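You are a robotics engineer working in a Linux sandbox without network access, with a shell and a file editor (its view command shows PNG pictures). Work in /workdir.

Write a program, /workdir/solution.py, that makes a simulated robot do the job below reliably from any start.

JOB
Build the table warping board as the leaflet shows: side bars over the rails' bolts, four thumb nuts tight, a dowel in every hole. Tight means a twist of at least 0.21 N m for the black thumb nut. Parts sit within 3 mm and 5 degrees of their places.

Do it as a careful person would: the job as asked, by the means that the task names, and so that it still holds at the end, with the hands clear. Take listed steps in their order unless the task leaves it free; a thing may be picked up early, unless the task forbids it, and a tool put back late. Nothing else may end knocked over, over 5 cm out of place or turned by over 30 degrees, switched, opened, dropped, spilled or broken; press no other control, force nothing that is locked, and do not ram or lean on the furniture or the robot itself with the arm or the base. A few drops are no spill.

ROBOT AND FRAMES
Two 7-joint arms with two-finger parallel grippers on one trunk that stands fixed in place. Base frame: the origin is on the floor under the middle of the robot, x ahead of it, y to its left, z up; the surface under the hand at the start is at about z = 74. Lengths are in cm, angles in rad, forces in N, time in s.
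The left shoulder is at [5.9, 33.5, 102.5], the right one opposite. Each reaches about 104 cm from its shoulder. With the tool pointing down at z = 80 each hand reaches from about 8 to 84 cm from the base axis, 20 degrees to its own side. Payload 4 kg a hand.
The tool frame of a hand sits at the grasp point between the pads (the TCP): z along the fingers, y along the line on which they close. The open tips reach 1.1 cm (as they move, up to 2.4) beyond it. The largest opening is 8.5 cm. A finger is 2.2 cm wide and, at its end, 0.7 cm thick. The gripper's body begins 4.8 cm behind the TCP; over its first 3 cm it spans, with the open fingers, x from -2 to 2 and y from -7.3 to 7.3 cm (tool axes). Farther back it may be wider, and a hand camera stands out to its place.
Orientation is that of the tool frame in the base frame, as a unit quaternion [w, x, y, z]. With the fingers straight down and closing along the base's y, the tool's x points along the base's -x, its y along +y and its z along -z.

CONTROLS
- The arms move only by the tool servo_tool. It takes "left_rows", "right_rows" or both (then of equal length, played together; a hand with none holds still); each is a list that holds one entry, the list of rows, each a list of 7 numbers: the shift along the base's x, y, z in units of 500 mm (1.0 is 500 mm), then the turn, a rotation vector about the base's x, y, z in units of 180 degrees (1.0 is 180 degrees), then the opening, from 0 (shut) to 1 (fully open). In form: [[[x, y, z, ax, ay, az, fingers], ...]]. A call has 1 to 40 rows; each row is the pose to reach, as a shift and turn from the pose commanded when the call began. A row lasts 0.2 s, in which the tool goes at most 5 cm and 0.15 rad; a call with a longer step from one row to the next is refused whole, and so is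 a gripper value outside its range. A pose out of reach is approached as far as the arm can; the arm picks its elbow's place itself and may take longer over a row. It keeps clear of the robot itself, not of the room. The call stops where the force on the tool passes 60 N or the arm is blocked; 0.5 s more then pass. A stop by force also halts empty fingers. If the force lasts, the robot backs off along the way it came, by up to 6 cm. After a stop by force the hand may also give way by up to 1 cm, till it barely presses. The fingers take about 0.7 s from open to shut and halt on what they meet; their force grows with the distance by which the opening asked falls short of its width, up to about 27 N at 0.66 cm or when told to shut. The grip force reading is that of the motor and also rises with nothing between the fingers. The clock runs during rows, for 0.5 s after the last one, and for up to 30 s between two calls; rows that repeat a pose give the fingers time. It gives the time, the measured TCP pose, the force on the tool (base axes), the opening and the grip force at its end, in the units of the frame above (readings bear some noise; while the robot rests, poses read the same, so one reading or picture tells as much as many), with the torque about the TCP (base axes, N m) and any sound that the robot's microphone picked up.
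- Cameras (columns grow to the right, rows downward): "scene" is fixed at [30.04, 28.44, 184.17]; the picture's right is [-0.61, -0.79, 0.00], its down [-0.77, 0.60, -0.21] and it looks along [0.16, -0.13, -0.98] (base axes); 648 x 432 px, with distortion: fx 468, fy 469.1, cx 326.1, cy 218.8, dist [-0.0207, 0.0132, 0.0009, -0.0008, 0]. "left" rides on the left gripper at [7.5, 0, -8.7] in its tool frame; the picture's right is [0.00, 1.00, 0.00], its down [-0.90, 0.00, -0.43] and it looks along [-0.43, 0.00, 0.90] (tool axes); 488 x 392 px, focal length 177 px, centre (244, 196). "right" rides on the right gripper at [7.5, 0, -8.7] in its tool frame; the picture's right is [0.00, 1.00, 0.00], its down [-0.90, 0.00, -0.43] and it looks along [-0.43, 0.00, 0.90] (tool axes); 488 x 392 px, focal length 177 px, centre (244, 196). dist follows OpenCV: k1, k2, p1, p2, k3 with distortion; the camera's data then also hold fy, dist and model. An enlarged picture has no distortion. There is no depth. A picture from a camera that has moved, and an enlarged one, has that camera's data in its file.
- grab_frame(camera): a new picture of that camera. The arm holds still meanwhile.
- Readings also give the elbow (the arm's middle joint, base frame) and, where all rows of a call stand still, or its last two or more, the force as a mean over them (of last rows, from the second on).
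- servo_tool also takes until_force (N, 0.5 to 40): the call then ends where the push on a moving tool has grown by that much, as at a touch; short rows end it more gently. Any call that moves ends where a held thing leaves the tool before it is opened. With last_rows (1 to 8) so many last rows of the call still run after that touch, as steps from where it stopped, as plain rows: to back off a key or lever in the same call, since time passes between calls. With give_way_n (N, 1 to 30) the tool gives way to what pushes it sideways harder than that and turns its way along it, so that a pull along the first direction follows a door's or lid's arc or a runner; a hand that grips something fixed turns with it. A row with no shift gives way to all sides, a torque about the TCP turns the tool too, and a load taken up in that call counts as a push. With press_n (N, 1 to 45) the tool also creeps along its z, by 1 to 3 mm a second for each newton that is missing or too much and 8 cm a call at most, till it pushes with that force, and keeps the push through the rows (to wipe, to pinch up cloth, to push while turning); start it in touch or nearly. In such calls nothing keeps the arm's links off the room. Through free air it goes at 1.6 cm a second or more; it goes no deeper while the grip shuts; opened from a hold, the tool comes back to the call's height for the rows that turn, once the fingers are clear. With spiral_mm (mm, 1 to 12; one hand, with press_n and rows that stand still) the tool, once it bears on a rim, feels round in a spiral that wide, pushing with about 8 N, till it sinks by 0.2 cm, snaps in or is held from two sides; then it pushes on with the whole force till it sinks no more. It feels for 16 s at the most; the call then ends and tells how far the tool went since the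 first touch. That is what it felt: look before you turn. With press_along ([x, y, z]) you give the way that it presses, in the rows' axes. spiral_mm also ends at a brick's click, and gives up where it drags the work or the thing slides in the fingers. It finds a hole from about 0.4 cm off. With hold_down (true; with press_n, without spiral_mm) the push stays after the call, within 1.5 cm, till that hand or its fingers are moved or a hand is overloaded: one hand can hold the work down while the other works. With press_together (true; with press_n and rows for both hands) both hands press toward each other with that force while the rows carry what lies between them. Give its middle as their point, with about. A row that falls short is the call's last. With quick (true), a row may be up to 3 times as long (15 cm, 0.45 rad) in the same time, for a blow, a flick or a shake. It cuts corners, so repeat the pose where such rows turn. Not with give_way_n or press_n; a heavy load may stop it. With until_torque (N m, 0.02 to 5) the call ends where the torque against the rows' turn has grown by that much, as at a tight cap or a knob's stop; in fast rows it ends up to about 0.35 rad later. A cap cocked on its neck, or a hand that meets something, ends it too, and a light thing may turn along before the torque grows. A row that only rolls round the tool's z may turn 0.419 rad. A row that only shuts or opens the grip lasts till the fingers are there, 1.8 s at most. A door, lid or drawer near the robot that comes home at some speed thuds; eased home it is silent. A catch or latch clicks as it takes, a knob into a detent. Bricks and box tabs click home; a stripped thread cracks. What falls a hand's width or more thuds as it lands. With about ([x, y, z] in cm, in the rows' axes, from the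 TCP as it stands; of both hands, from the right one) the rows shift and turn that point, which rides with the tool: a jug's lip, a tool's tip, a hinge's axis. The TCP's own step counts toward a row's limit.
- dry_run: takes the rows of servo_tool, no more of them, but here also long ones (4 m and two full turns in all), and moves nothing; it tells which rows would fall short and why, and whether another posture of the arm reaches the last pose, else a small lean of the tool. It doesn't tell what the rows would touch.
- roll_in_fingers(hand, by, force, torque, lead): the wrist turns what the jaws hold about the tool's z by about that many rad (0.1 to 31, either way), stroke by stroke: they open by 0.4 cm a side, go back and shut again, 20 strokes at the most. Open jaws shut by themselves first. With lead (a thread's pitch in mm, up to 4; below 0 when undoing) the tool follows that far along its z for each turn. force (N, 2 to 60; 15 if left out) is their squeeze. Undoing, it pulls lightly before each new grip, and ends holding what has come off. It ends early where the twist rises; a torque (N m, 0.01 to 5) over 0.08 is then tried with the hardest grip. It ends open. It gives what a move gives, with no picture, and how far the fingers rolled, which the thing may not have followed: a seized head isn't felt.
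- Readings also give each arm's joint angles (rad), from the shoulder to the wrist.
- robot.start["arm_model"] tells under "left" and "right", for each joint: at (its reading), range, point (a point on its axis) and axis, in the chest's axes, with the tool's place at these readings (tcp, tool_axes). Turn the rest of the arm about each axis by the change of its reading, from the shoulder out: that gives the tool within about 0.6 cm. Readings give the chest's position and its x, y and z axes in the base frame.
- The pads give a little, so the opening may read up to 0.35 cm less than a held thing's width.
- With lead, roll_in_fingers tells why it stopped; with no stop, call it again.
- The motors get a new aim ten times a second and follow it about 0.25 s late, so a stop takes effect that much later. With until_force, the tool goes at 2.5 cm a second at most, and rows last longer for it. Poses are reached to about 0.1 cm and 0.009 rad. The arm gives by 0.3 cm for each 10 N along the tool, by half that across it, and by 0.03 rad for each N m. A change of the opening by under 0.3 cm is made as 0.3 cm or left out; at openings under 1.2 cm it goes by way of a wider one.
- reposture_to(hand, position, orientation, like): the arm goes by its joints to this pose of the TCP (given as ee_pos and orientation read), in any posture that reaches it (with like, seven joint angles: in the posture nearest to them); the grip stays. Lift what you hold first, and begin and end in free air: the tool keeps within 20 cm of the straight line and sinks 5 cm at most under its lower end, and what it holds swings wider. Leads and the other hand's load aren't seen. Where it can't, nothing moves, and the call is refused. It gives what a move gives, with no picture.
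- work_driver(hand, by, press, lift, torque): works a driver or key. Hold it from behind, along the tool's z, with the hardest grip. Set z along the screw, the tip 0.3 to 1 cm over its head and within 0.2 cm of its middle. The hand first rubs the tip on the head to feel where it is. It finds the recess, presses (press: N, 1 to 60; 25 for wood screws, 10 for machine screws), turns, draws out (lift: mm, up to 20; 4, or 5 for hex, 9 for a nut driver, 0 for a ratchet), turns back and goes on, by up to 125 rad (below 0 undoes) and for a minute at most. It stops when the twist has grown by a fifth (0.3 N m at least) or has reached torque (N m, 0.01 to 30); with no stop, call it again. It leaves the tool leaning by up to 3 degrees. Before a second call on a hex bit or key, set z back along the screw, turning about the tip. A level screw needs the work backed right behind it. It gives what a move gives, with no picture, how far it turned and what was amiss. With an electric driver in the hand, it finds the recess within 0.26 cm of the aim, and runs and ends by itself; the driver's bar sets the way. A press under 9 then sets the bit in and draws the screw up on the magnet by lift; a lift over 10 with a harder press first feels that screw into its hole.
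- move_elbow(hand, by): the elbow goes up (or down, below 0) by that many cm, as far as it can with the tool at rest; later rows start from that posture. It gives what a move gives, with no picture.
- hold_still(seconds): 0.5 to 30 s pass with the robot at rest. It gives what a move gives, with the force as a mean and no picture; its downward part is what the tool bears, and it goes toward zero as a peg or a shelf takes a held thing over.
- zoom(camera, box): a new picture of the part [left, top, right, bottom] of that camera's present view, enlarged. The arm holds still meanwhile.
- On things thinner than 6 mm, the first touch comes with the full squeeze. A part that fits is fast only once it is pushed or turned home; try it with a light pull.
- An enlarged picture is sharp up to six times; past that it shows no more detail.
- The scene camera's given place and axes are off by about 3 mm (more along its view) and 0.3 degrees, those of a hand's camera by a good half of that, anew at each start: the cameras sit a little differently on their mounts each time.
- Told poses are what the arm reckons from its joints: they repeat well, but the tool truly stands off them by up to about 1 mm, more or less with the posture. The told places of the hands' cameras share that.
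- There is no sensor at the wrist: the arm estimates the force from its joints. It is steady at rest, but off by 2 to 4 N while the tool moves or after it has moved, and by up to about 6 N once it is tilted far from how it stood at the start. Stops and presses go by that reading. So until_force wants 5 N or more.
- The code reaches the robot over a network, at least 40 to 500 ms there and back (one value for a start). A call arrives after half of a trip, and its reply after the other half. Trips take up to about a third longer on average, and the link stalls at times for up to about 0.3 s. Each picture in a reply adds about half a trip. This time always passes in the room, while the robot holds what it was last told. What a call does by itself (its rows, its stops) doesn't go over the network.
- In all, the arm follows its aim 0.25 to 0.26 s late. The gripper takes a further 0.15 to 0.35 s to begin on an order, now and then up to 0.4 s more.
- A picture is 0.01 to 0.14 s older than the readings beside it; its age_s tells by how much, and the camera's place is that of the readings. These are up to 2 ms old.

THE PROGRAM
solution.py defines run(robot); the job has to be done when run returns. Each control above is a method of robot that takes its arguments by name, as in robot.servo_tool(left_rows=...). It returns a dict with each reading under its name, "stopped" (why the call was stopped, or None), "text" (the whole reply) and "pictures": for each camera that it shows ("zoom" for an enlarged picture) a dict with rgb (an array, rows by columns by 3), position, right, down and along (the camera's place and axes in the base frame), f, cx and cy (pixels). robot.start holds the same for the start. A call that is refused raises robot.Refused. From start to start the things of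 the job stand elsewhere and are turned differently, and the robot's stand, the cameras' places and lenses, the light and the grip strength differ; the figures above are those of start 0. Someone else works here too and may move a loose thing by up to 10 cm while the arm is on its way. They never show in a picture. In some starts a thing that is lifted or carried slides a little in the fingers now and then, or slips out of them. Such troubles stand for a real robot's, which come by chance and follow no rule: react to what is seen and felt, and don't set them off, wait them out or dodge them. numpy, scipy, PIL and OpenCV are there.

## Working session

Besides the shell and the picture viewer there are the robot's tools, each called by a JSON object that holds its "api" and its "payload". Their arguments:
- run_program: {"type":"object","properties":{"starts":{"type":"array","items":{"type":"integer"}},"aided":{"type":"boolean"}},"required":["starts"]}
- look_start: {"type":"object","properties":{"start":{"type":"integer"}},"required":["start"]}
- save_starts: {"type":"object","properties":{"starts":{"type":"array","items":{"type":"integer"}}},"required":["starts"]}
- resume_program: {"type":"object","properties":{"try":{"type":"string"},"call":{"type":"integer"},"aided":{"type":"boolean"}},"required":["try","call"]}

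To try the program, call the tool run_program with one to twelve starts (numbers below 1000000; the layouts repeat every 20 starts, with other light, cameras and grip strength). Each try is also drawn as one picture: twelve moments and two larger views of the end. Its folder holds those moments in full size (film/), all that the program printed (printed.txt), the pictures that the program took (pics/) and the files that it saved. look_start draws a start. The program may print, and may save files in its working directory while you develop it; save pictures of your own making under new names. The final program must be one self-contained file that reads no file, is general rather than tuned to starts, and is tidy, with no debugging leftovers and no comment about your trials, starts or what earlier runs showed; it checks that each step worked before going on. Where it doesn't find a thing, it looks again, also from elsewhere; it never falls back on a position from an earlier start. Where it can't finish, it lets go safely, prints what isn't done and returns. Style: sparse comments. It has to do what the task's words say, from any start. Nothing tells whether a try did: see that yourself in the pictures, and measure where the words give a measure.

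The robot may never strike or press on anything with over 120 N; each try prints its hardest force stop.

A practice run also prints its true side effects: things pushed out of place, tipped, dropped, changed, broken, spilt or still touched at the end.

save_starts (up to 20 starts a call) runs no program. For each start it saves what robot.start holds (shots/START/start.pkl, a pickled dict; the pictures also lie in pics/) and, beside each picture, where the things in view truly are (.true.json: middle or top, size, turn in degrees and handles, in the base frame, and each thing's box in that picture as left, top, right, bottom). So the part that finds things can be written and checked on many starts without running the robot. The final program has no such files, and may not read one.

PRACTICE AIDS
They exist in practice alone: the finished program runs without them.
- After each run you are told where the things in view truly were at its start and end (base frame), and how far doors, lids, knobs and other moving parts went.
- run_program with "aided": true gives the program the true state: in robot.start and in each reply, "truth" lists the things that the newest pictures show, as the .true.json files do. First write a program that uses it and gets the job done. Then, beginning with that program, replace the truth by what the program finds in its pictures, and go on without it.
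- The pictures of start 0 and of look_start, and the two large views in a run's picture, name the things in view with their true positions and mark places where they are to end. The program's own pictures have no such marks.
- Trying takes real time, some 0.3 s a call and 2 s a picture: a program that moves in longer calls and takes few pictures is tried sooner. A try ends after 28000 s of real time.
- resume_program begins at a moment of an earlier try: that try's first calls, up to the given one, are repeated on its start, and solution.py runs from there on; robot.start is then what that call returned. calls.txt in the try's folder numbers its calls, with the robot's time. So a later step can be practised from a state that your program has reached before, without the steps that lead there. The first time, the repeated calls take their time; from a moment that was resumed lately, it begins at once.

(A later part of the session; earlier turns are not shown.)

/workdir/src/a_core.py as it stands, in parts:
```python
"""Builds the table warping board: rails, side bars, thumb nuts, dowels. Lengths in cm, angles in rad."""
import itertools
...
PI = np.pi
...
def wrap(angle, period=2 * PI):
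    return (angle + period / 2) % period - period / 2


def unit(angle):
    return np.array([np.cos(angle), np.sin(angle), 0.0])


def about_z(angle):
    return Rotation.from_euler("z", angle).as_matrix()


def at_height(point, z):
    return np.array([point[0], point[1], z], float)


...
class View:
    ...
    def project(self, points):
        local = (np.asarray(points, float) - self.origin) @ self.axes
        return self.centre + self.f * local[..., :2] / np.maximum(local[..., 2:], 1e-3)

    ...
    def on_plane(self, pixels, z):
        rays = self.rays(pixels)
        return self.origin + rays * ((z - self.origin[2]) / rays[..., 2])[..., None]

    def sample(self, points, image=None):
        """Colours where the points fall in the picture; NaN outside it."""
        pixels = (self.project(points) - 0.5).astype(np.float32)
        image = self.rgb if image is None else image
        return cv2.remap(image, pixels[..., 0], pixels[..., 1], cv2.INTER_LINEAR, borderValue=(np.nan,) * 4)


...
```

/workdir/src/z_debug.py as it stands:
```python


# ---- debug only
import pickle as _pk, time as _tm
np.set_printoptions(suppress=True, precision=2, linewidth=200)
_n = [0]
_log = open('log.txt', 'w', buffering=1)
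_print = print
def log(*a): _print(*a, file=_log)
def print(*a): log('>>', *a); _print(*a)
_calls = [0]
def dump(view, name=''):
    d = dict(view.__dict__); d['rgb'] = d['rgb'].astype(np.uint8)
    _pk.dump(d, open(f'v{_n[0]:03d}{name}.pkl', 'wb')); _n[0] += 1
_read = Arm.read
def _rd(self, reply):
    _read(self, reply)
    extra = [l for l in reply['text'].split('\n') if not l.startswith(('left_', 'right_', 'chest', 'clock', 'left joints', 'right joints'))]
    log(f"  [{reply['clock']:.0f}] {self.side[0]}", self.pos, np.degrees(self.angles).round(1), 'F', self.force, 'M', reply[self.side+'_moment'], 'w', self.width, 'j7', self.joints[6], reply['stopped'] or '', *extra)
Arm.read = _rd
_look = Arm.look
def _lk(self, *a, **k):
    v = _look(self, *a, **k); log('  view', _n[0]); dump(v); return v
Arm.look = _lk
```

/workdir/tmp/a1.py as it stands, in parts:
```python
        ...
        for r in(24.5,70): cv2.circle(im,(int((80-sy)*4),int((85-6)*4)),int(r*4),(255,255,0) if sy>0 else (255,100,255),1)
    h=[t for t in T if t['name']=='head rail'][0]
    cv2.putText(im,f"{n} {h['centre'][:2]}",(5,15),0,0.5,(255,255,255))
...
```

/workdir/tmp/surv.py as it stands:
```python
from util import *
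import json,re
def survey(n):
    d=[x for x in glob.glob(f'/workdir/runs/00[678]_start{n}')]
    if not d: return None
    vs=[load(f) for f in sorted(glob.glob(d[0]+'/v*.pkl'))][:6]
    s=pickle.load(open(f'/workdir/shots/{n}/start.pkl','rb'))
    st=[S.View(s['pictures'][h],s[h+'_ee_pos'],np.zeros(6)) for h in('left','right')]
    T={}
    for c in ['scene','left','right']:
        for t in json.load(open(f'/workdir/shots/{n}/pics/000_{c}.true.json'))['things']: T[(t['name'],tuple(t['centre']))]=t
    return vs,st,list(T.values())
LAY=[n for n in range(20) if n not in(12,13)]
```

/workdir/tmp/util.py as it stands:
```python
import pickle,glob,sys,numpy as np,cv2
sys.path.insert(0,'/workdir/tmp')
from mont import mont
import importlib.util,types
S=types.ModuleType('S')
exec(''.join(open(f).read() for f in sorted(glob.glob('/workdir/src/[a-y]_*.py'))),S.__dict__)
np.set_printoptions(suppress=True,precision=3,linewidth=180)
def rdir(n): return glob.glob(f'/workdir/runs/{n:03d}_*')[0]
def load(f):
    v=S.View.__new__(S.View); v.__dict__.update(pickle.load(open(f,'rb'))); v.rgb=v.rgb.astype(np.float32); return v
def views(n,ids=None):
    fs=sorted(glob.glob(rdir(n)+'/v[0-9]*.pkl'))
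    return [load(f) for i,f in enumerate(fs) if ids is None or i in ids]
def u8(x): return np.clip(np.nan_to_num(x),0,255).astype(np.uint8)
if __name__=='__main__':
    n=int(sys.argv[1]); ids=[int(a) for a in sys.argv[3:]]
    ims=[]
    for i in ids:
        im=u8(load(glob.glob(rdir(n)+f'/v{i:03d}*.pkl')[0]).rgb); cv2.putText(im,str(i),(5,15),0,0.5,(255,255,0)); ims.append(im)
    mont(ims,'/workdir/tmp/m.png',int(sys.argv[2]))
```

View /workdir/tmp/m.png

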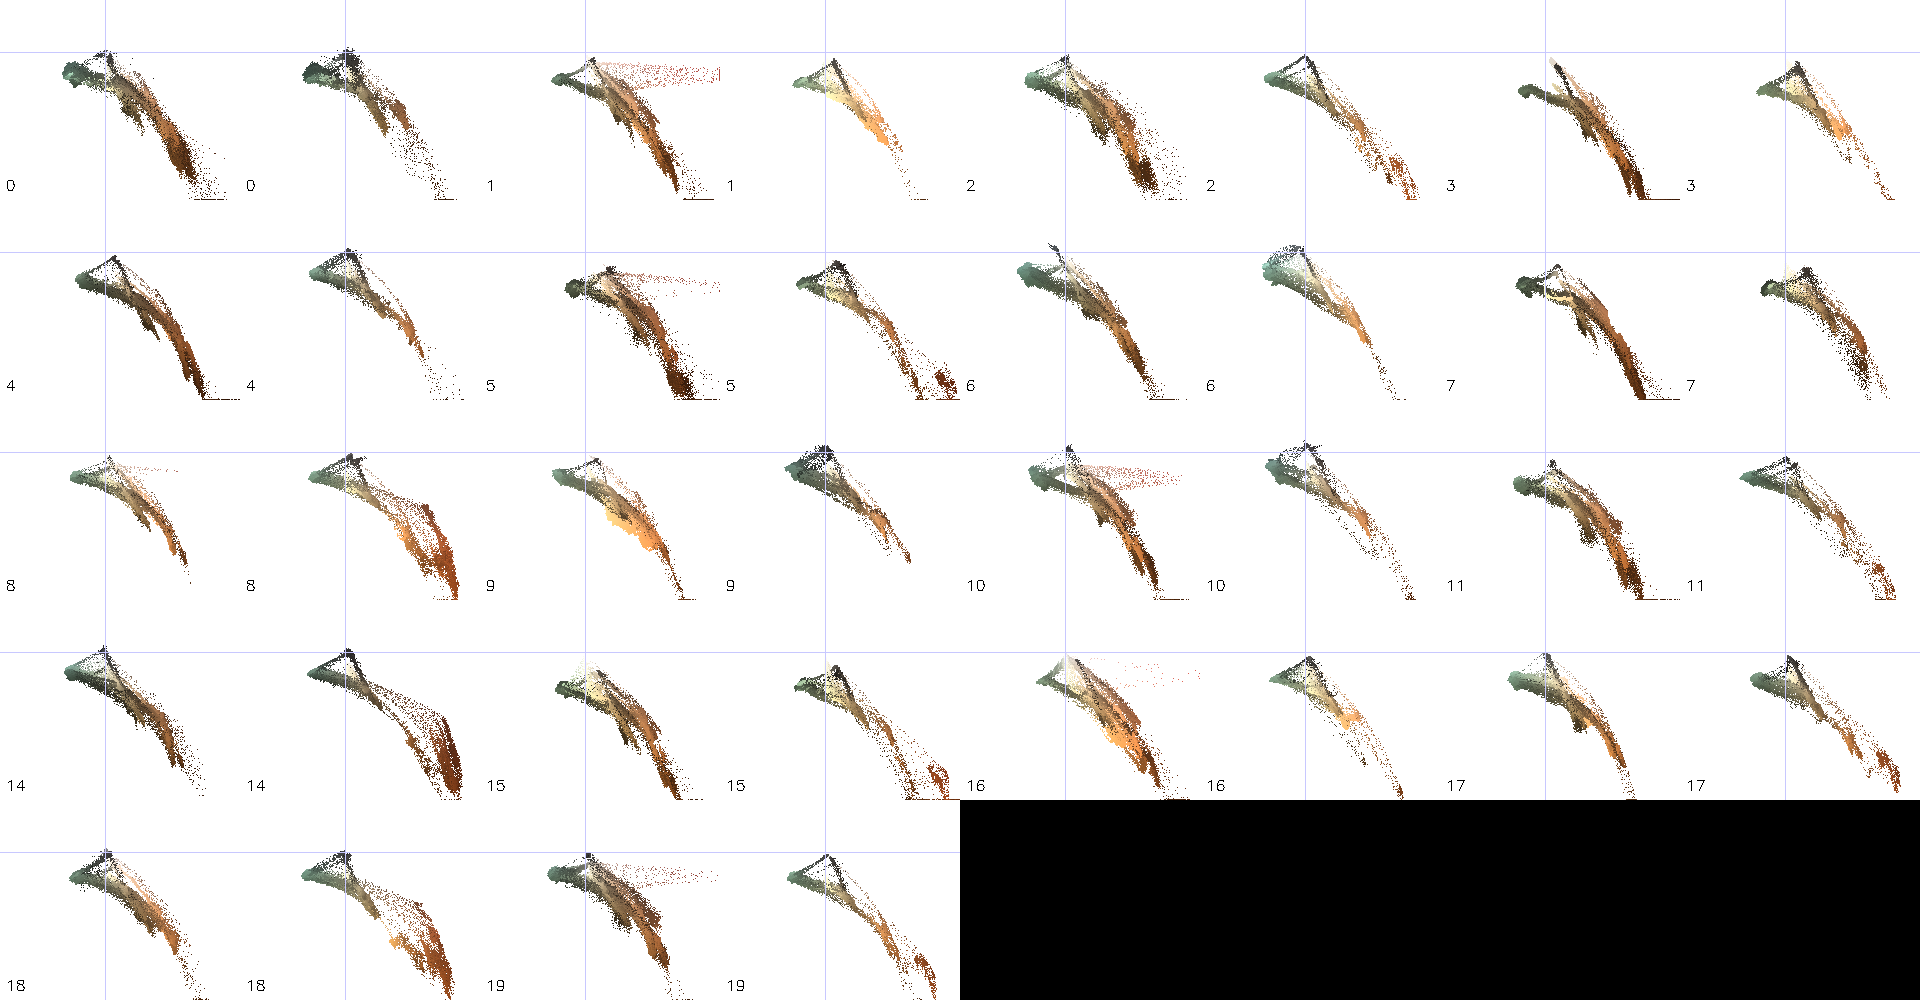

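View /workdir/tmp/m2.png

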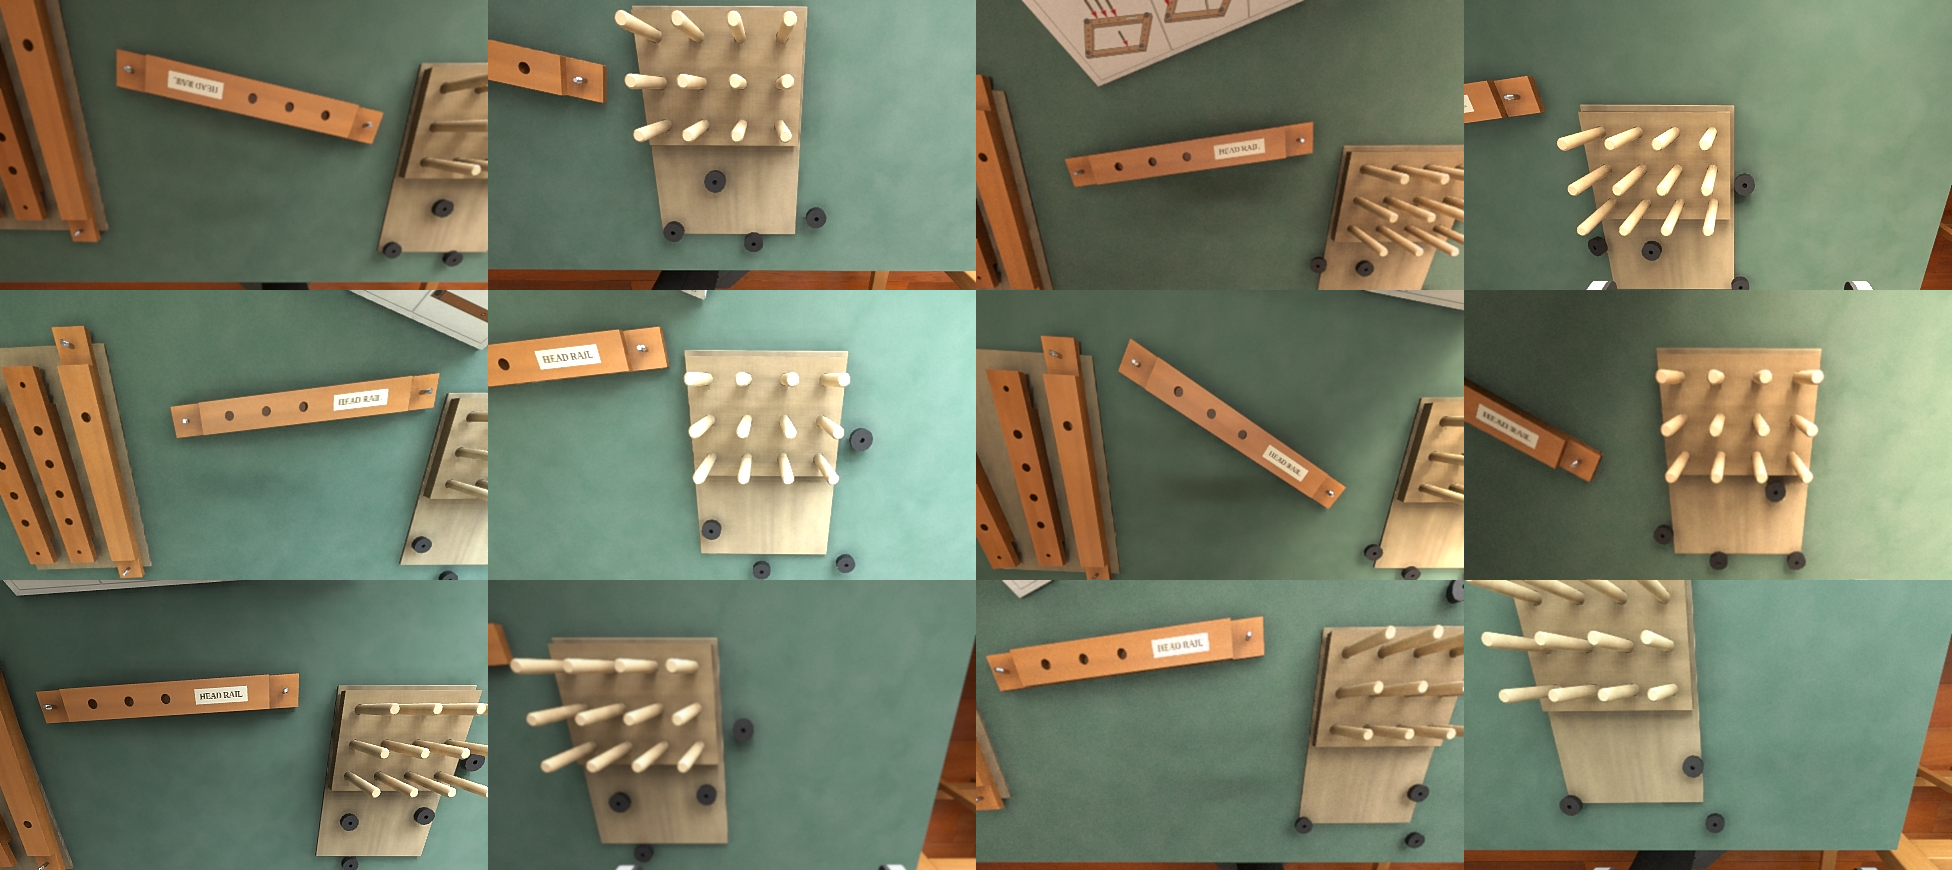

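```bash
cd /workdir
cat > src/b_beams.py <<'E'


class Pose:
    def __init__(self, pos, axes):
        self.pos, self.axes = np.array(pos, float), np.array(axes, float)

    @classmethod
    def flat(cls, pos, yaw):
        return cls(pos, about_z(yaw))

    def __call__(self, points):
        return self.pos + np.asarray(points, float) @ self.axes.T

    def __mul__(self, other):
        return Pose(self(other.pos), self.axes @ other.axes)

    def inverse(self):
        return Pose(-self.pos @ self.axes, self.axes.T)

    def nudged(self, change):
        return self * Pose(change[:3], Rotation.from_rotvec(change[3:]).as_matrix())

    @property
    def yaw(self):
        return np.arctan2(self.axes[1, 0], self.axes[0, 0])

    @property
    def tilt(self):
        return np.arccos(min(abs(self.axes[2, 2]), 1.0))


THICK, LAP, BOLT_TOP, HOLE_RADIUS = 2.4, 1.2, 3.4, 0.62


class Shape:
    """Edges of a wooden part as points with outward normals; the origin is the middle of its underside."""

    def __init__(self, name, length, holes):
        self.name, self.length = name, length
        self.holes = np.array([[x, y, THICK] for x, y in holes])
        self.points, self.normals, self.drops = np.zeros((0, 3)), np.zeros((0, 3)), np.zeros(0)
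        self.groups = np.zeros(0, int)
        for k, hole in enumerate(self.holes):
            self.add_circle(hole, HOLE_RADIUS, k)

    def add(self, points, normals, drop, group):
        self.points = np.vstack([self.points, points])
        self.normals = np.vstack([self.normals, np.broadcast_to(normals, points.shape)])
        self.drops = np.r_[self.drops, np.full(len(points), drop)]
        self.groups = np.r_[self.groups, np.full(len(points), group)]

    def add_circle(self, centre, radius, group):
        around = np.array([unit(a) for a in np.linspace(0, 2 * PI, int(40 * radius), endpoint=False)])
        self.add(centre + radius * around, -around, 0.0, group)

    def add_line(self, start, end, normal, pitch=0.6, group=-1):
        count = int(np.linalg.norm(np.subtract(end, start)) / pitch) + 1
        self.add(np.linspace(start, end, count), normal, start[2], group)


def rail_shape(name, holes):
    shape = Shape(name, 36.0, [(x, 0) for x in holes])
    for side in (-1, 1):
        shape.add_line([-13.5, 2 * side, THICK], [13.5, 2 * side, THICK], [0, side, 0])
        shape.add_line([18 * side, -1.6, LAP], [18 * side, 1.6, LAP], [side, 0, 0], 0.25, -2)
        for end in (-1, 1):
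            shape.add_line([15 * end, 2 * side, LAP], [17.7 * end, 2 * side, LAP], [0, side, 0], 0.4)
    return shape


def bar_shape():
    shape = Shape("side bar", 28.0, [(x, 0) for x in (-6.6, -2.2, 2.2, 6.6)])
    for side in (-1, 1):
        shape.add_line([-13.6, 2 * side, THICK], [13.6, 2 * side, THICK], [0, side, 0])
        shape.add_line([14 * side, -1.6, THICK], [14 * side, 1.6, THICK], [side, 0, 0], 0.25, -2)
        shape.add_circle(np.array([12 * side, 0, THICK]), 0.37, -3)
    return shape


HEAD, FOOT, BAR = rail_shape("head rail", (-10, -5, 0)), rail_shape("foot rail", (8,)), bar_shape()


def blurred(image, sigma):
    return cv2.GaussianBlur(image, (0, 0), sigma)


def redness(rgb):
    return np.log((rgb[..., 0] + 4) / (rgb[..., 1] + 4))


def greenness(rgb):
    """High on the table, near zero on grey things, whatever the colour cast."""
    return np.log((rgb[..., 1] + 4) ** 2 / ((rgb[..., 0] + 4) * (rgb[..., 2] + 4)))


def wood_light(rgb):
    """Highest on the upper faces of the rails and bars."""
    return rgb[..., 0] - 0.6 * rgb[..., 1]


def plane_grid(centre, half, step):
    """Points of a level patch; rows run along x and columns along y."""
    half = np.broadcast_to(half, 2)
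    x, y = np.meshgrid(*(np.arange(-h, h + 1e-6, step) for h in half), indexing="ij")
    return np.stack([x, y, 0 * x], -1) + centre


def ring_mean(image, inner, outer):
    size = int(np.ceil(outer))
    distance = np.hypot(*np.mgrid[-size:size + 1, -size:size + 1])
    kernel = ((distance >= inner) & (distance <= outer)).astype(np.float32)
    return cv2.filter2D(image.astype(np.float32), -1, kernel / kernel.sum())


def peaks(image, threshold, spacing):
    cells = np.argwhere((image == ndimage.maximum_filter(image, spacing)) & (image > threshold))
    return cells[np.argsort(-image[tuple(cells.T)])]


def find_holes(view, z):
    """Dark round spots in wood."""
    step = 0.15
    grid = plane_grid(at_height(view.on_plane(view.centre * 0 + [244, 130], z), z), 45, step)
    rgb = np.nan_to_num(view.sample(grid))
    light = wood_light(rgb)
    around = ring_mean(light, 0.9 / step, 1.4 / step)
    response = 1 - (ring_mean(light, 0, 0.45 / step) + 2) / (around + 2)
    wood = ring_mean(redness(blurred(rgb, 1.0)) > 0.22, 0.9 / step, 1.4 / step)
    return grid[tuple(peaks(response * (wood > 0.9), 0.2, 13).T)][:40]


def edge_contrast(view, shape, poses, gap):
    """For each pose and edge point, how clearly wood ends there (up to 1); NaN out of view."""
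    light = wood_light(view.rgb)
    light = np.dstack([light, redness(blurred(view.rgb, 1.0))])
    sides = [view.sample(np.stack([pose(shape.points + s * gap * shape.normals) for pose in poses]), light)
             for s in (-1, 1)]
    step = (sides[0][..., 0] - sides[1][..., 0]) / (np.abs(sides[0][..., 0]) + 5)
    return np.clip(step / 0.3, -0.3, 1) * (sides[0][..., 1] > 0.2)


def match(view, shape, poses, gap):
    """Agreement of the outline, the ends and the holes with the picture, for each pose."""
    contrast = np.nan_to_num(edge_contrast(view, shape, poses, gap), nan=0.3)
    parts = [shape.groups == -1, shape.groups == -2, shape.groups >= 0]
    return sum(weight * contrast[:, part].mean(1) for weight, part in zip((0.45, 0.15, 0.4), parts))


def best_near(view, shape, pose, reach, step, turn=None):
    """The best match on a grid of small shifts and turns."""
    shifts = np.arange(-reach, reach + 1e-6, step)
    turns = shifts / 14 if turn is None else np.arange(-turn, turn + 1e-6, step / 14)
    poses = [pose * Pose.flat([x, y, 0], a) for x in shifts for y in shifts for a in turns]
    scores = match(view, shape, poses, max(1.2 * step, 0.12))
    return poses[int(np.argmax(scores))], scores.max()


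def edge_pixels(view, shape, pose, reach, use=None):
    """Finds the edges within reach of where the pose puts them: indices and pixels."""
    eye = pose.inverse()(view.origin) - shape.points
    face = shape.drops * np.sum(eye * shape.normals, 1) / eye[:, 2]
    offsets = np.linspace(-1, 1, 41) * (reach + 0.06)
    lines = pose(shape.points[:, None] + offsets[:, None] * shape.normals[:, None])
    rgb = view.sample(lines)
    light = wood_light(rgb)
    pixel = np.linalg.norm(eye, axis=1).mean() / view.f
    slope = -ndimage.gaussian_filter1d(np.nan_to_num(light), max(pixel / (offsets[1] - offsets[0]), 1), 1, order=1)
    best = 1 + slope[:, 1:-1].argmax(1)
    rows = np.arange(len(best))
    before, top, after = (slope[rows, best + k] for k in (-1, 0, 1))
    shift = np.clip(0.5 * (before - after) / np.minimum(before - 2 * top + after, -1e-6), -0.5, 0.5)
    found = offsets[best] + shift * (offsets[1] - offsets[0])
    good = np.isfinite(light).all(1) & (top >= np.maximum(before, after)) & (redness(rgb[:, :5].mean(1)) > 0.2)
    good &= (light[:, :8].mean(1) - light[:, -8:].mean(1) > 0.1 * light[:, :8].mean(1))
    good &= (face < -0.02) | (face > reach + 0.1) | (shape.drops == 0)
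    if use is not None:
        good &= use
    index = np.flatnonzero(good)
    return index, view.project(pose(shape.points[index] + found[index, None] * shape.normals[index]))


def edge_errors(view, shape, pose, index, pixels):
    eye, rays = pose.inverse()(view.origin), view.rays(pixels) @ pose.axes
    points = shape.points[index]
    hits = eye + rays * ((points[:, 2] - eye[2]) / rays[:, 2])[:, None]
    return np.sum((hits - points) * shape.normals[index], 1)


LEVEL = np.array([1.0, 1.0, 0.1, 0.003, 0.003, 0.1])


def fit_edges(views, shape, pose, freedom=LEVEL, use=None, reaches=(0.25, 0.12, 0.08)):
    """Refines a pose; freedom gives the expected size of each of its errors. Also returns the edge points that fit."""
    start, change = pose, np.zeros(6)
    inliers = np.zeros(len(shape.points), bool)
    for reach in reaches:
        seen = []
        for view in views:
            pixel = np.linalg.norm(view.origin - pose.pos) / view.f
            seen.append((view, max(0.4 * pixel, 0.015), *edge_pixels(view, shape, pose, max(reach, 1.5 * pixel), use)))

        def errors(values):
            trial = start.nudged(values)
            return [edge_errors(v, shape, trial, index, pixels) / noise for v, noise, index, pixels in seen]

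        def costs(values):
            scaled = np.concatenate(errors(values)) / max(reach / 0.1, 1)
            return np.r_[np.sign(scaled) * np.sqrt(np.log1p(scaled ** 2)), values / freedom]

        change = least_squares(costs, change, x_scale=[1, 1, 1, 0.1, 0.1, 0.1], max_nfev=25).x
        pose = start.nudged(change)
        inliers[:] = False
        for (_, _, index, _), error in zip(seen, errors(change)):
            inliers[index[np.abs(error) < 2.5]] = True
    return pose, inliers


def find_beams(view, shape, base_z):
    """Poses of the parts of this shape in a picture with their scores, best first."""
    anchors = shape.holes[:max(1, len(shape.holes) // 2 + 1)] * [1, 1, 0]
    guesses = [Pose.flat(at_height(hole, base_z), yaw) * Pose.flat(-anchor, 0)
               for hole in find_holes(view, base_z + THICK) for anchor in anchors
               for yaw in np.arange(0, 2 * PI, 0.035)]
    if not guesses:
        return []
    scores = np.concatenate([match(view, shape, guesses[k:k + 4000], 0.35) for k in range(0, len(guesses), 4000)])
    found = []
    for k in np.argsort(-scores)[:300]:
        if scores[k] > 0.4 and len(found) < 5 and all(np.linalg.norm(guesses[k].pos - p.pos) > 2 for p in found):
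            found.append(guesses[k])
    results = []
    for pose in found:
        pose, _ = best_near(view, shape, pose, 0.3, 0.15)
        pose, _ = fit_edges([view], shape, pose, LEVEL * [1, 1, 5, 1, 1, 1], reaches=(0.3, 0.2))
        results.append((match(view, shape, [pose], 0.25)[0], pose))
    return sorted(results, key=lambda result: -result[0])
E
cat > tmp/a3.py <<'E'
from surv import *
import time
for n in LAY:
    vs,st,T=survey(n)
    t0=time.time(); out=''
    for k,sh in [(0,S.BAR),(0,S.FOOT),(4,S.HEAD),(4,S.FOOT)]:
        out+=f' | {sh.name[:4]}'
        for sc,p in S.find_beams(vs[k],sh,74.3)[:3]:
            t=min(T,key=lambda t:np.linalg.norm(np.array(t['centre'][:2])-p.pos[:2]))
            d=np.linalg.norm(np.array(t['centre'][:2])-p.pos[:2])
            yaw=S.wrap(p.yaw-np.radians(t['yaw']+(90 if sh is S.BAR else 0)),np.pi if sh is S.BAR else 2*np.pi)
            if t['name']==sh.name and d<1: out+=f' {sc:.2f}[{d:.1f},{p.pos[2]:.1f},{np.degrees(yaw):.0f}]'
            else: out+=f' x{sc:.2f}{t["name"][0]}'
    print(n,f'{time.time()-t0:.0f}s',out)
E
cd tmp; python3 a3.py
```

```text
0 3s  | side 0.97[0.2,74.5,0] 0.97[0.1,74.5,0] x0.70h | foot 1.00[0.1,74.5,0] x0.83h x0.80h | head 1.00[0.1,74.0,-0] x0.74h x0.65s | foot 0.99[0.1,74.4,0] x0.80h x0.79h
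1 2s  | side 0.99[0.2,74.8,-0] 0.98[0.2,74.7,0] x0.68h | foot 1.00[0.3,74.7,0] x0.81h x0.78h | head 1.00[0.2,74.3,0] x0.72h x0.65s | foot 0.88[0.2,74.8,0] x0.82h x0.79h
2 2s  | side 0.98[0.2,74.5,-0] 0.97[0.2,74.4,-0] x0.70h | foot 0.99[0.2,74.4,-0] x0.82h x0.79h | head 1.00[0.2,74.0,-0] x0.72h x0.67s | foot 0.97[0.2,74.4,-0] x0.81h x0.80h
3 3s  | side 0.97[0.3,74.7,0] 0.96[0.3,74.6,0] x0.69h | foot 0.98[0.3,74.6,0] x0.80h x0.78h | head 0.95[0.3,74.2,-0] x0.68h x0.64h | foot 0.99[0.3,74.7,0] x0.80h x0.77h
4 3s  | side 0.99[0.4,74.6,0] 0.98[0.4,74.6,0] x0.72s | foot 0.92[0.4,74.6,0] x0.83h x0.80h | head 1.00[0.4,74.2,-0] x0.75h x0.66h | foot 0.87[0.4,74.6,-0] x0.81h x0.80h
5 3s  | side 0.97[0.2,74.7,0] 0.97[0.2,74.6,0] x0.69s | foot 0.99[0.2,74.6,0] x0.82h x0.82s | head 1.00[0.3,74.3,0] x0.69h x0.67h | foot 0.97[0.2,74.6,0] x0.81h x0.80h
6 2s  | side 0.99[0.3,74.7,-0] 0.98[0.2,74.6,-0] x0.68s | foot 0.97[0.2,74.6,-0] x0.83h x0.82s | head 1.00[0.2,74.4,0] x0.69h x0.63s | foot 0.95[0.1,74.7,-0] x0.81h x0.79h
7 3s  | side 1.00[0.2,74.8,-0] 0.98[0.2,74.8,-0] x0.68s | foot 1.00[0.2,74.7,-0] x0.82s x0.79h | head 1.00[0.3,74.4,-0] x0.72h x0.69s | foot 0.99[0.2,74.7,-0] x0.81h x0.79h
8 2s  | side 0.96[0.2,74.7,-1] 0.95[0.2,74.7,-1] x0.68s | foot 0.93[0.1,74.6,-1] x0.82h x0.79h | head 1.00[0.3,74.4,0] x0.69h x0.67h | foot 0.86[0.1,74.7,-1] x0.81h x0.80h
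9 3s  | side 0.97[0.2,74.7,0] 0.96[0.2,74.7,0] x0.68s | foot 0.99[0.2,74.7,0] x0.79h x0.77s | head 0.71[0.2,74.4,-0] x0.63s x0.63s | foot 0.92[0.2,74.7,0] x0.75s x0.74s
10 2s  | side 1.00[0.3,74.6,-0] 0.91[0.3,74.6,0] x0.71h | foot 0.99[0.2,74.6,0] x0.82h x0.79h | head 1.00[0.2,74.3,-0] x0.73h x0.65h | foot 0.98[0.2,74.7,1] x0.83h x0.79h
11 2s  | side 0.98[0.2,74.5,-0] 0.87[0.3,74.4,0] x0.75s | foot 0.97[0.3,74.4,-1] x0.82h x0.79h | head 1.00[0.1,74.0,0] x0.72h x0.68h | foot 0.97[0.2,74.4,-1] x0.81h x0.80h
14 2s  | side 0.99[0.1,74.6,0] 0.99[0.1,74.6,0] x0.70s | foot 0.95[0.1,74.6,0] x0.82h x0.78h | head 1.00[0.2,74.2,0] x0.79h x0.66h | foot 0.87[0.2,74.5,0] x0.85h x0.81h
15 2s  | side 0.97[0.0,74.8,0] 0.96[0.1,74.8,0] x0.68s | foot 0.98[0.1,74.7,0] x0.82h x0.79h | head 1.00[0.2,74.4,0] x0.71h x0.67h | foot 0.98[0.1,74.8,0] x0.82h x0.80h
16 2s  | side 0.98[0.2,74.9,0] 0.97[0.2,74.8,0] x0.68s | foot 0.99[0.1,74.7,0] x0.76s x0.76s | head 1.00[0.1,74.4,-0] x0.77h x0.68h | foot 0.94[0.4,74.6,0] x0.82h x0.80h
17 2s  | side 0.95[0.3,74.7,-0] 0.95[0.3,74.7,-0] x0.67s | foot 0.94[0.3,74.7,-0] x0.82h x0.78h | head 0.96[0.3,74.5,-0] x0.79h x0.66h | foot 0.85[0.4,74.7,-0] x0.82h x0.79h
18 2s  | side 0.93[0.2,74.8,-0] 0.93[0.2,74.8,0] x0.72s | foot 0.86[0.2,74.7,-0] x0.82h x0.78h | head 1.00[0.3,74.3,-1] x0.71h x0.67h | foot x0.82h x0.82h 0.80[0.1,74.7,0]
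19 2s  | side 0.97[0.1,74.4,0] 0.95[0.1,74.5,-0] x0.71h | foot 1.00[0.1,74.4,0] x0.83h x0.80h | head 1.00[0.1,74.0,-0] x0.72h x0.66h | foot 0.92[0.2,74.4,0] x0.81h x0.79h
```

```bash
cd /workdir && cat build.sh && cat src/a_core.py
```

```text
#!/bin/bash
# ./build.sh            final program;  ./build.sh debug [extra.py]
cd /workdir
cat src/[a-y]_*.py > solution.py
if [ -n "$1" ]; then cat src/z_debug.py >> solution.py; fi
if [ -n "$2" ]; then cat $2 >> solution.py; fi
python3 -c "import ast;ast.parse(open('solution.py').read())"
"""Builds the table warping board: rails, side bars, thumb nuts, dowels. Lengths in cm, angles in rad."""
import itertools

import cv2
import numpy as np
from scipy import ndimage
from scipy.optimize import least_squares
from scipy.spatial.transform import Rotation

PI = np.pi
UP = np.array([0.0, 0.0, 1.0])
FULL_OPENING = 8.5
WRIST_LENGTH = 31.0
CAMERA_PLACE = np.array([7.5, 0.0, -8.8])
CAMERA_AXES = Rotation.from_euler("y", -0.4445).as_matrix() @ np.array([[0, -1, 0], [1, 0, 0], [0, 0, 1.0]])


class Trouble(Exception):
    """A step did not work out as it should."""


def wrap(angle, period=2 * PI):
    return (angle + period / 2) % period - period / 2


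def unit(angle):
    return np.array([np.cos(angle), np.sin(angle), 0.0])


def about_z(angle):
    return Rotation.from_euler("z", angle).as_matrix()


def at_height(point, z):
    return np.array([point[0], point[1], z], float)


def tool_axes(angles):
    """Axes of a tool that points down at angles (yaw, pitch, roll) = 0."""
    return Rotation.from_euler("ZYX", angles).as_matrix() @ np.diag([-1.0, 1.0, -1.0])


def tool_angles(axes, near_yaw):
    yaw, pitch, roll = Rotation.from_matrix(axes @ np.diag([-1.0, 1.0, -1.0])).as_euler("ZYX")
    return np.array([near_yaw + wrap(yaw - near_yaw), pitch, roll])


class View:
    """A picture of a hand camera with the tool pose that it was taken from."""

    def __init__(self, picture, tcp, mount):
        self.rgb = np.asarray(picture["rgb"], np.float32)
        self.f = picture["f"]
        self.centre = np.array([picture["cx"], picture["cy"]])
        left, _, right = np.linalg.svd(np.stack([picture[k] for k in ("right", "down", "along")], 1))
        self.tool = left @ right @ CAMERA_AXES.T
        self.tcp = np.array(tcp, float)
        self.set_mount(mount)

    def set_mount(self, mount):
        self.origin = self.tcp + self.tool @ (CAMERA_PLACE + mount[:3])
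        self.axes = self.tool @ Rotation.from_rotvec(mount[3:]).as_matrix() @ CAMERA_AXES

    def project(self, points):
        local = (np.asarray(points, float) - self.origin) @ self.axes
        return self.centre + self.f * local[..., :2] / np.maximum(local[..., 2:], 1e-3)

    def rays(self, pixels):
        flat = (np.asarray(pixels, float) - self.centre) / self.f
        return np.concatenate([flat, np.ones_like(flat[..., :1])], -1) @ self.axes.T

    def on_plane(self, pixels, z):
        rays = self.rays(pixels)
        return self.origin + rays * ((z - self.origin[2]) / rays[..., 2])[..., None]

    def sample(self, points, image=None):
        """Colours where the points fall in the picture; NaN outside it."""
        pixels = (self.project(points) - 0.5).astype(np.float32)
        image = self.rgb if image is None else image
        return cv2.remap(image, pixels[..., 0], pixels[..., 1], cv2.INTER_LINEAR, borderValue=(np.nan,) * 4)


class Arm:
    def __init__(self, robot, side):
        self.robot, self.side = robot, side
        model = robot.start["arm_model"][side]
        self.shoulder = np.array(robot.start["chest position"]) + np.array(model["point"][1])
        self.roll_sign = -np.sign(np.dot(model["axis"][6], model["tool_axes"][2]))
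        self.mount = np.zeros(6)
        self.read(robot.start)
        self.opening = min(self.width, FULL_OPENING)
        self.adopt()

    def read(self, reply):
        self.pos = np.array(reply[self.side + "_ee_pos"], float)
        w, x, y, z = reply[self.side + "_orientation"]
        self.axes = Rotation.from_quat([x, y, z, w]).as_matrix()
        self.force = np.array(reply[self.side + "_ft_force"], float)
        self.width = reply[self.side + "_gripper_width"]
        self.joints = np.array(reply[self.side + "_joint angles"], float)
        self.angles = tool_angles(self.axes, self.easy_yaw(self.pos) + self.roll_sign * self.joints[6])
        self.reply = reply

    def adopt(self, share=1.0):
        """Draws the reckoned command toward the measured pose."""
        if share == 1.0:
            self.aim = np.r_[self.pos, self.angles]
        else:
            self.aim = self.aim + share * (np.r_[self.pos, self.angles] - self.aim)

    def easy_yaw(self, point):
        """The yaw at which the last joint is in the middle of its range."""
        return PI + np.arctan2(point[1] - self.shoulder[1], point[0] - self.shoulder[0])

    def yaw_near(self, point, yaw, period=2 * PI):
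        easy = self.easy_yaw(point)
        return easy + wrap(yaw - easy, period)

    def reach_margin(self, point, angles=(0, 0, 0)):
        wrist = np.asarray(point, float) - WRIST_LENGTH * tool_axes(angles)[:, 2]
        span = np.linalg.norm(wrist - self.shoulder, axis=-1)
        return np.minimum(span - 24.5, 72.0 - span)

    def pose(self, pos=None, yaw=None, pitch=None, roll=None):
        pose = self.aim.copy()
        if pos is not None:
            pose[:3] = pos
        if yaw is not None:
            pose[3:] = yaw, 0.0, 0.0
        if pitch is not None:
            pose[4] = pitch
        if roll is not None:
            pose[5] = roll
        return pose

    def play(self, poses, **options):
        """One servo call through the poses, one a row."""
        start = tool_axes(self.aim[3:])
        rows = [[*((pose[:3] - self.aim[:3]) / 50),
                 *(Rotation.from_matrix(tool_axes(pose[3:]) @ start.T).as_rotvec() / PI),
                 self.opening / FULL_OPENING] for pose in poses]
        reply = self.robot.servo_tool(**{self.side + "_rows": [np.array(rows).tolist()]}, **options)
        self.read(reply)
        self.aim = np.array(poses[-1], float)
        miss = np.r_[self.pos, self.angles] - self.aim
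        arrived = not reply["stopped"] and np.linalg.norm(miss[:3]) < 0.6 and np.abs(miss[3:]).max() < 0.06
        self.adopt(0.15 if arrived and "press_n" not in options else 1.0)
        return arrived

    def follow(self, waypoints, speed=18.0, opening=None, rest=0, **options):
        """Straight legs through the waypoints; tells whether the last one was reached."""
        if opening is not None:
            self.opening = float(np.clip(opening, 0, FULL_OPENING))
        poses, last = [], self.aim
        for target in waypoints:
            step = target - last
            count = max(np.linalg.norm(step[:3]) / (0.2 * speed), np.abs(step[3:]).sum() / 0.14, 1)
            count = int(np.ceil(count - 1e-6))
            poses += [last + step * (k + 1) / count for k in range(count)]
            last = target
        poses += [last] * rest
        while poses:
            count = 1
            while (count < min(40, len(poses)) and np.abs(poses[count][:3] - self.aim[:3]).max() < 48
                   and np.abs(poses[count][3:] - self.aim[3:]).sum() < 3.0):
                count += 1
            if not self.play(poses[:count], **options):
                return False
            poses = poses[count:]
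        return True

    def move(self, pos=None, yaw=None, pitch=None, roll=None, **options):
        return self.follow([self.pose(pos, yaw, pitch, roll)], **options)

    def grip(self, opening):
        self.move(opening=opening)

    def look(self, point=None, zoom=1.0):
        """A picture, enlarged around the point where one is given."""
        if point is None:
            picture = self.robot.grab_frame(camera=self.side)["pictures"][self.side]
        else:
            lens = self.robot.start["pictures"][self.side]
            size = np.array(lens["rgb"].shape[1::-1], float)
            local = ((np.asarray(point) - self.pos) @ self.axes - CAMERA_PLACE) @ CAMERA_AXES
            middle = np.array([lens["cx"], lens["cy"]]) + lens["f"] * local[:2] / max(local[2], 1.0)
            half = size / 2 / zoom
            middle = np.clip(middle, half, size - half)
            box = np.r_[middle - half, middle + half].tolist()
            picture = self.robot.zoom(camera=self.side, box=box)["pictures"]["zoom"]
        return View(picture, self.pos, self.mount)
```

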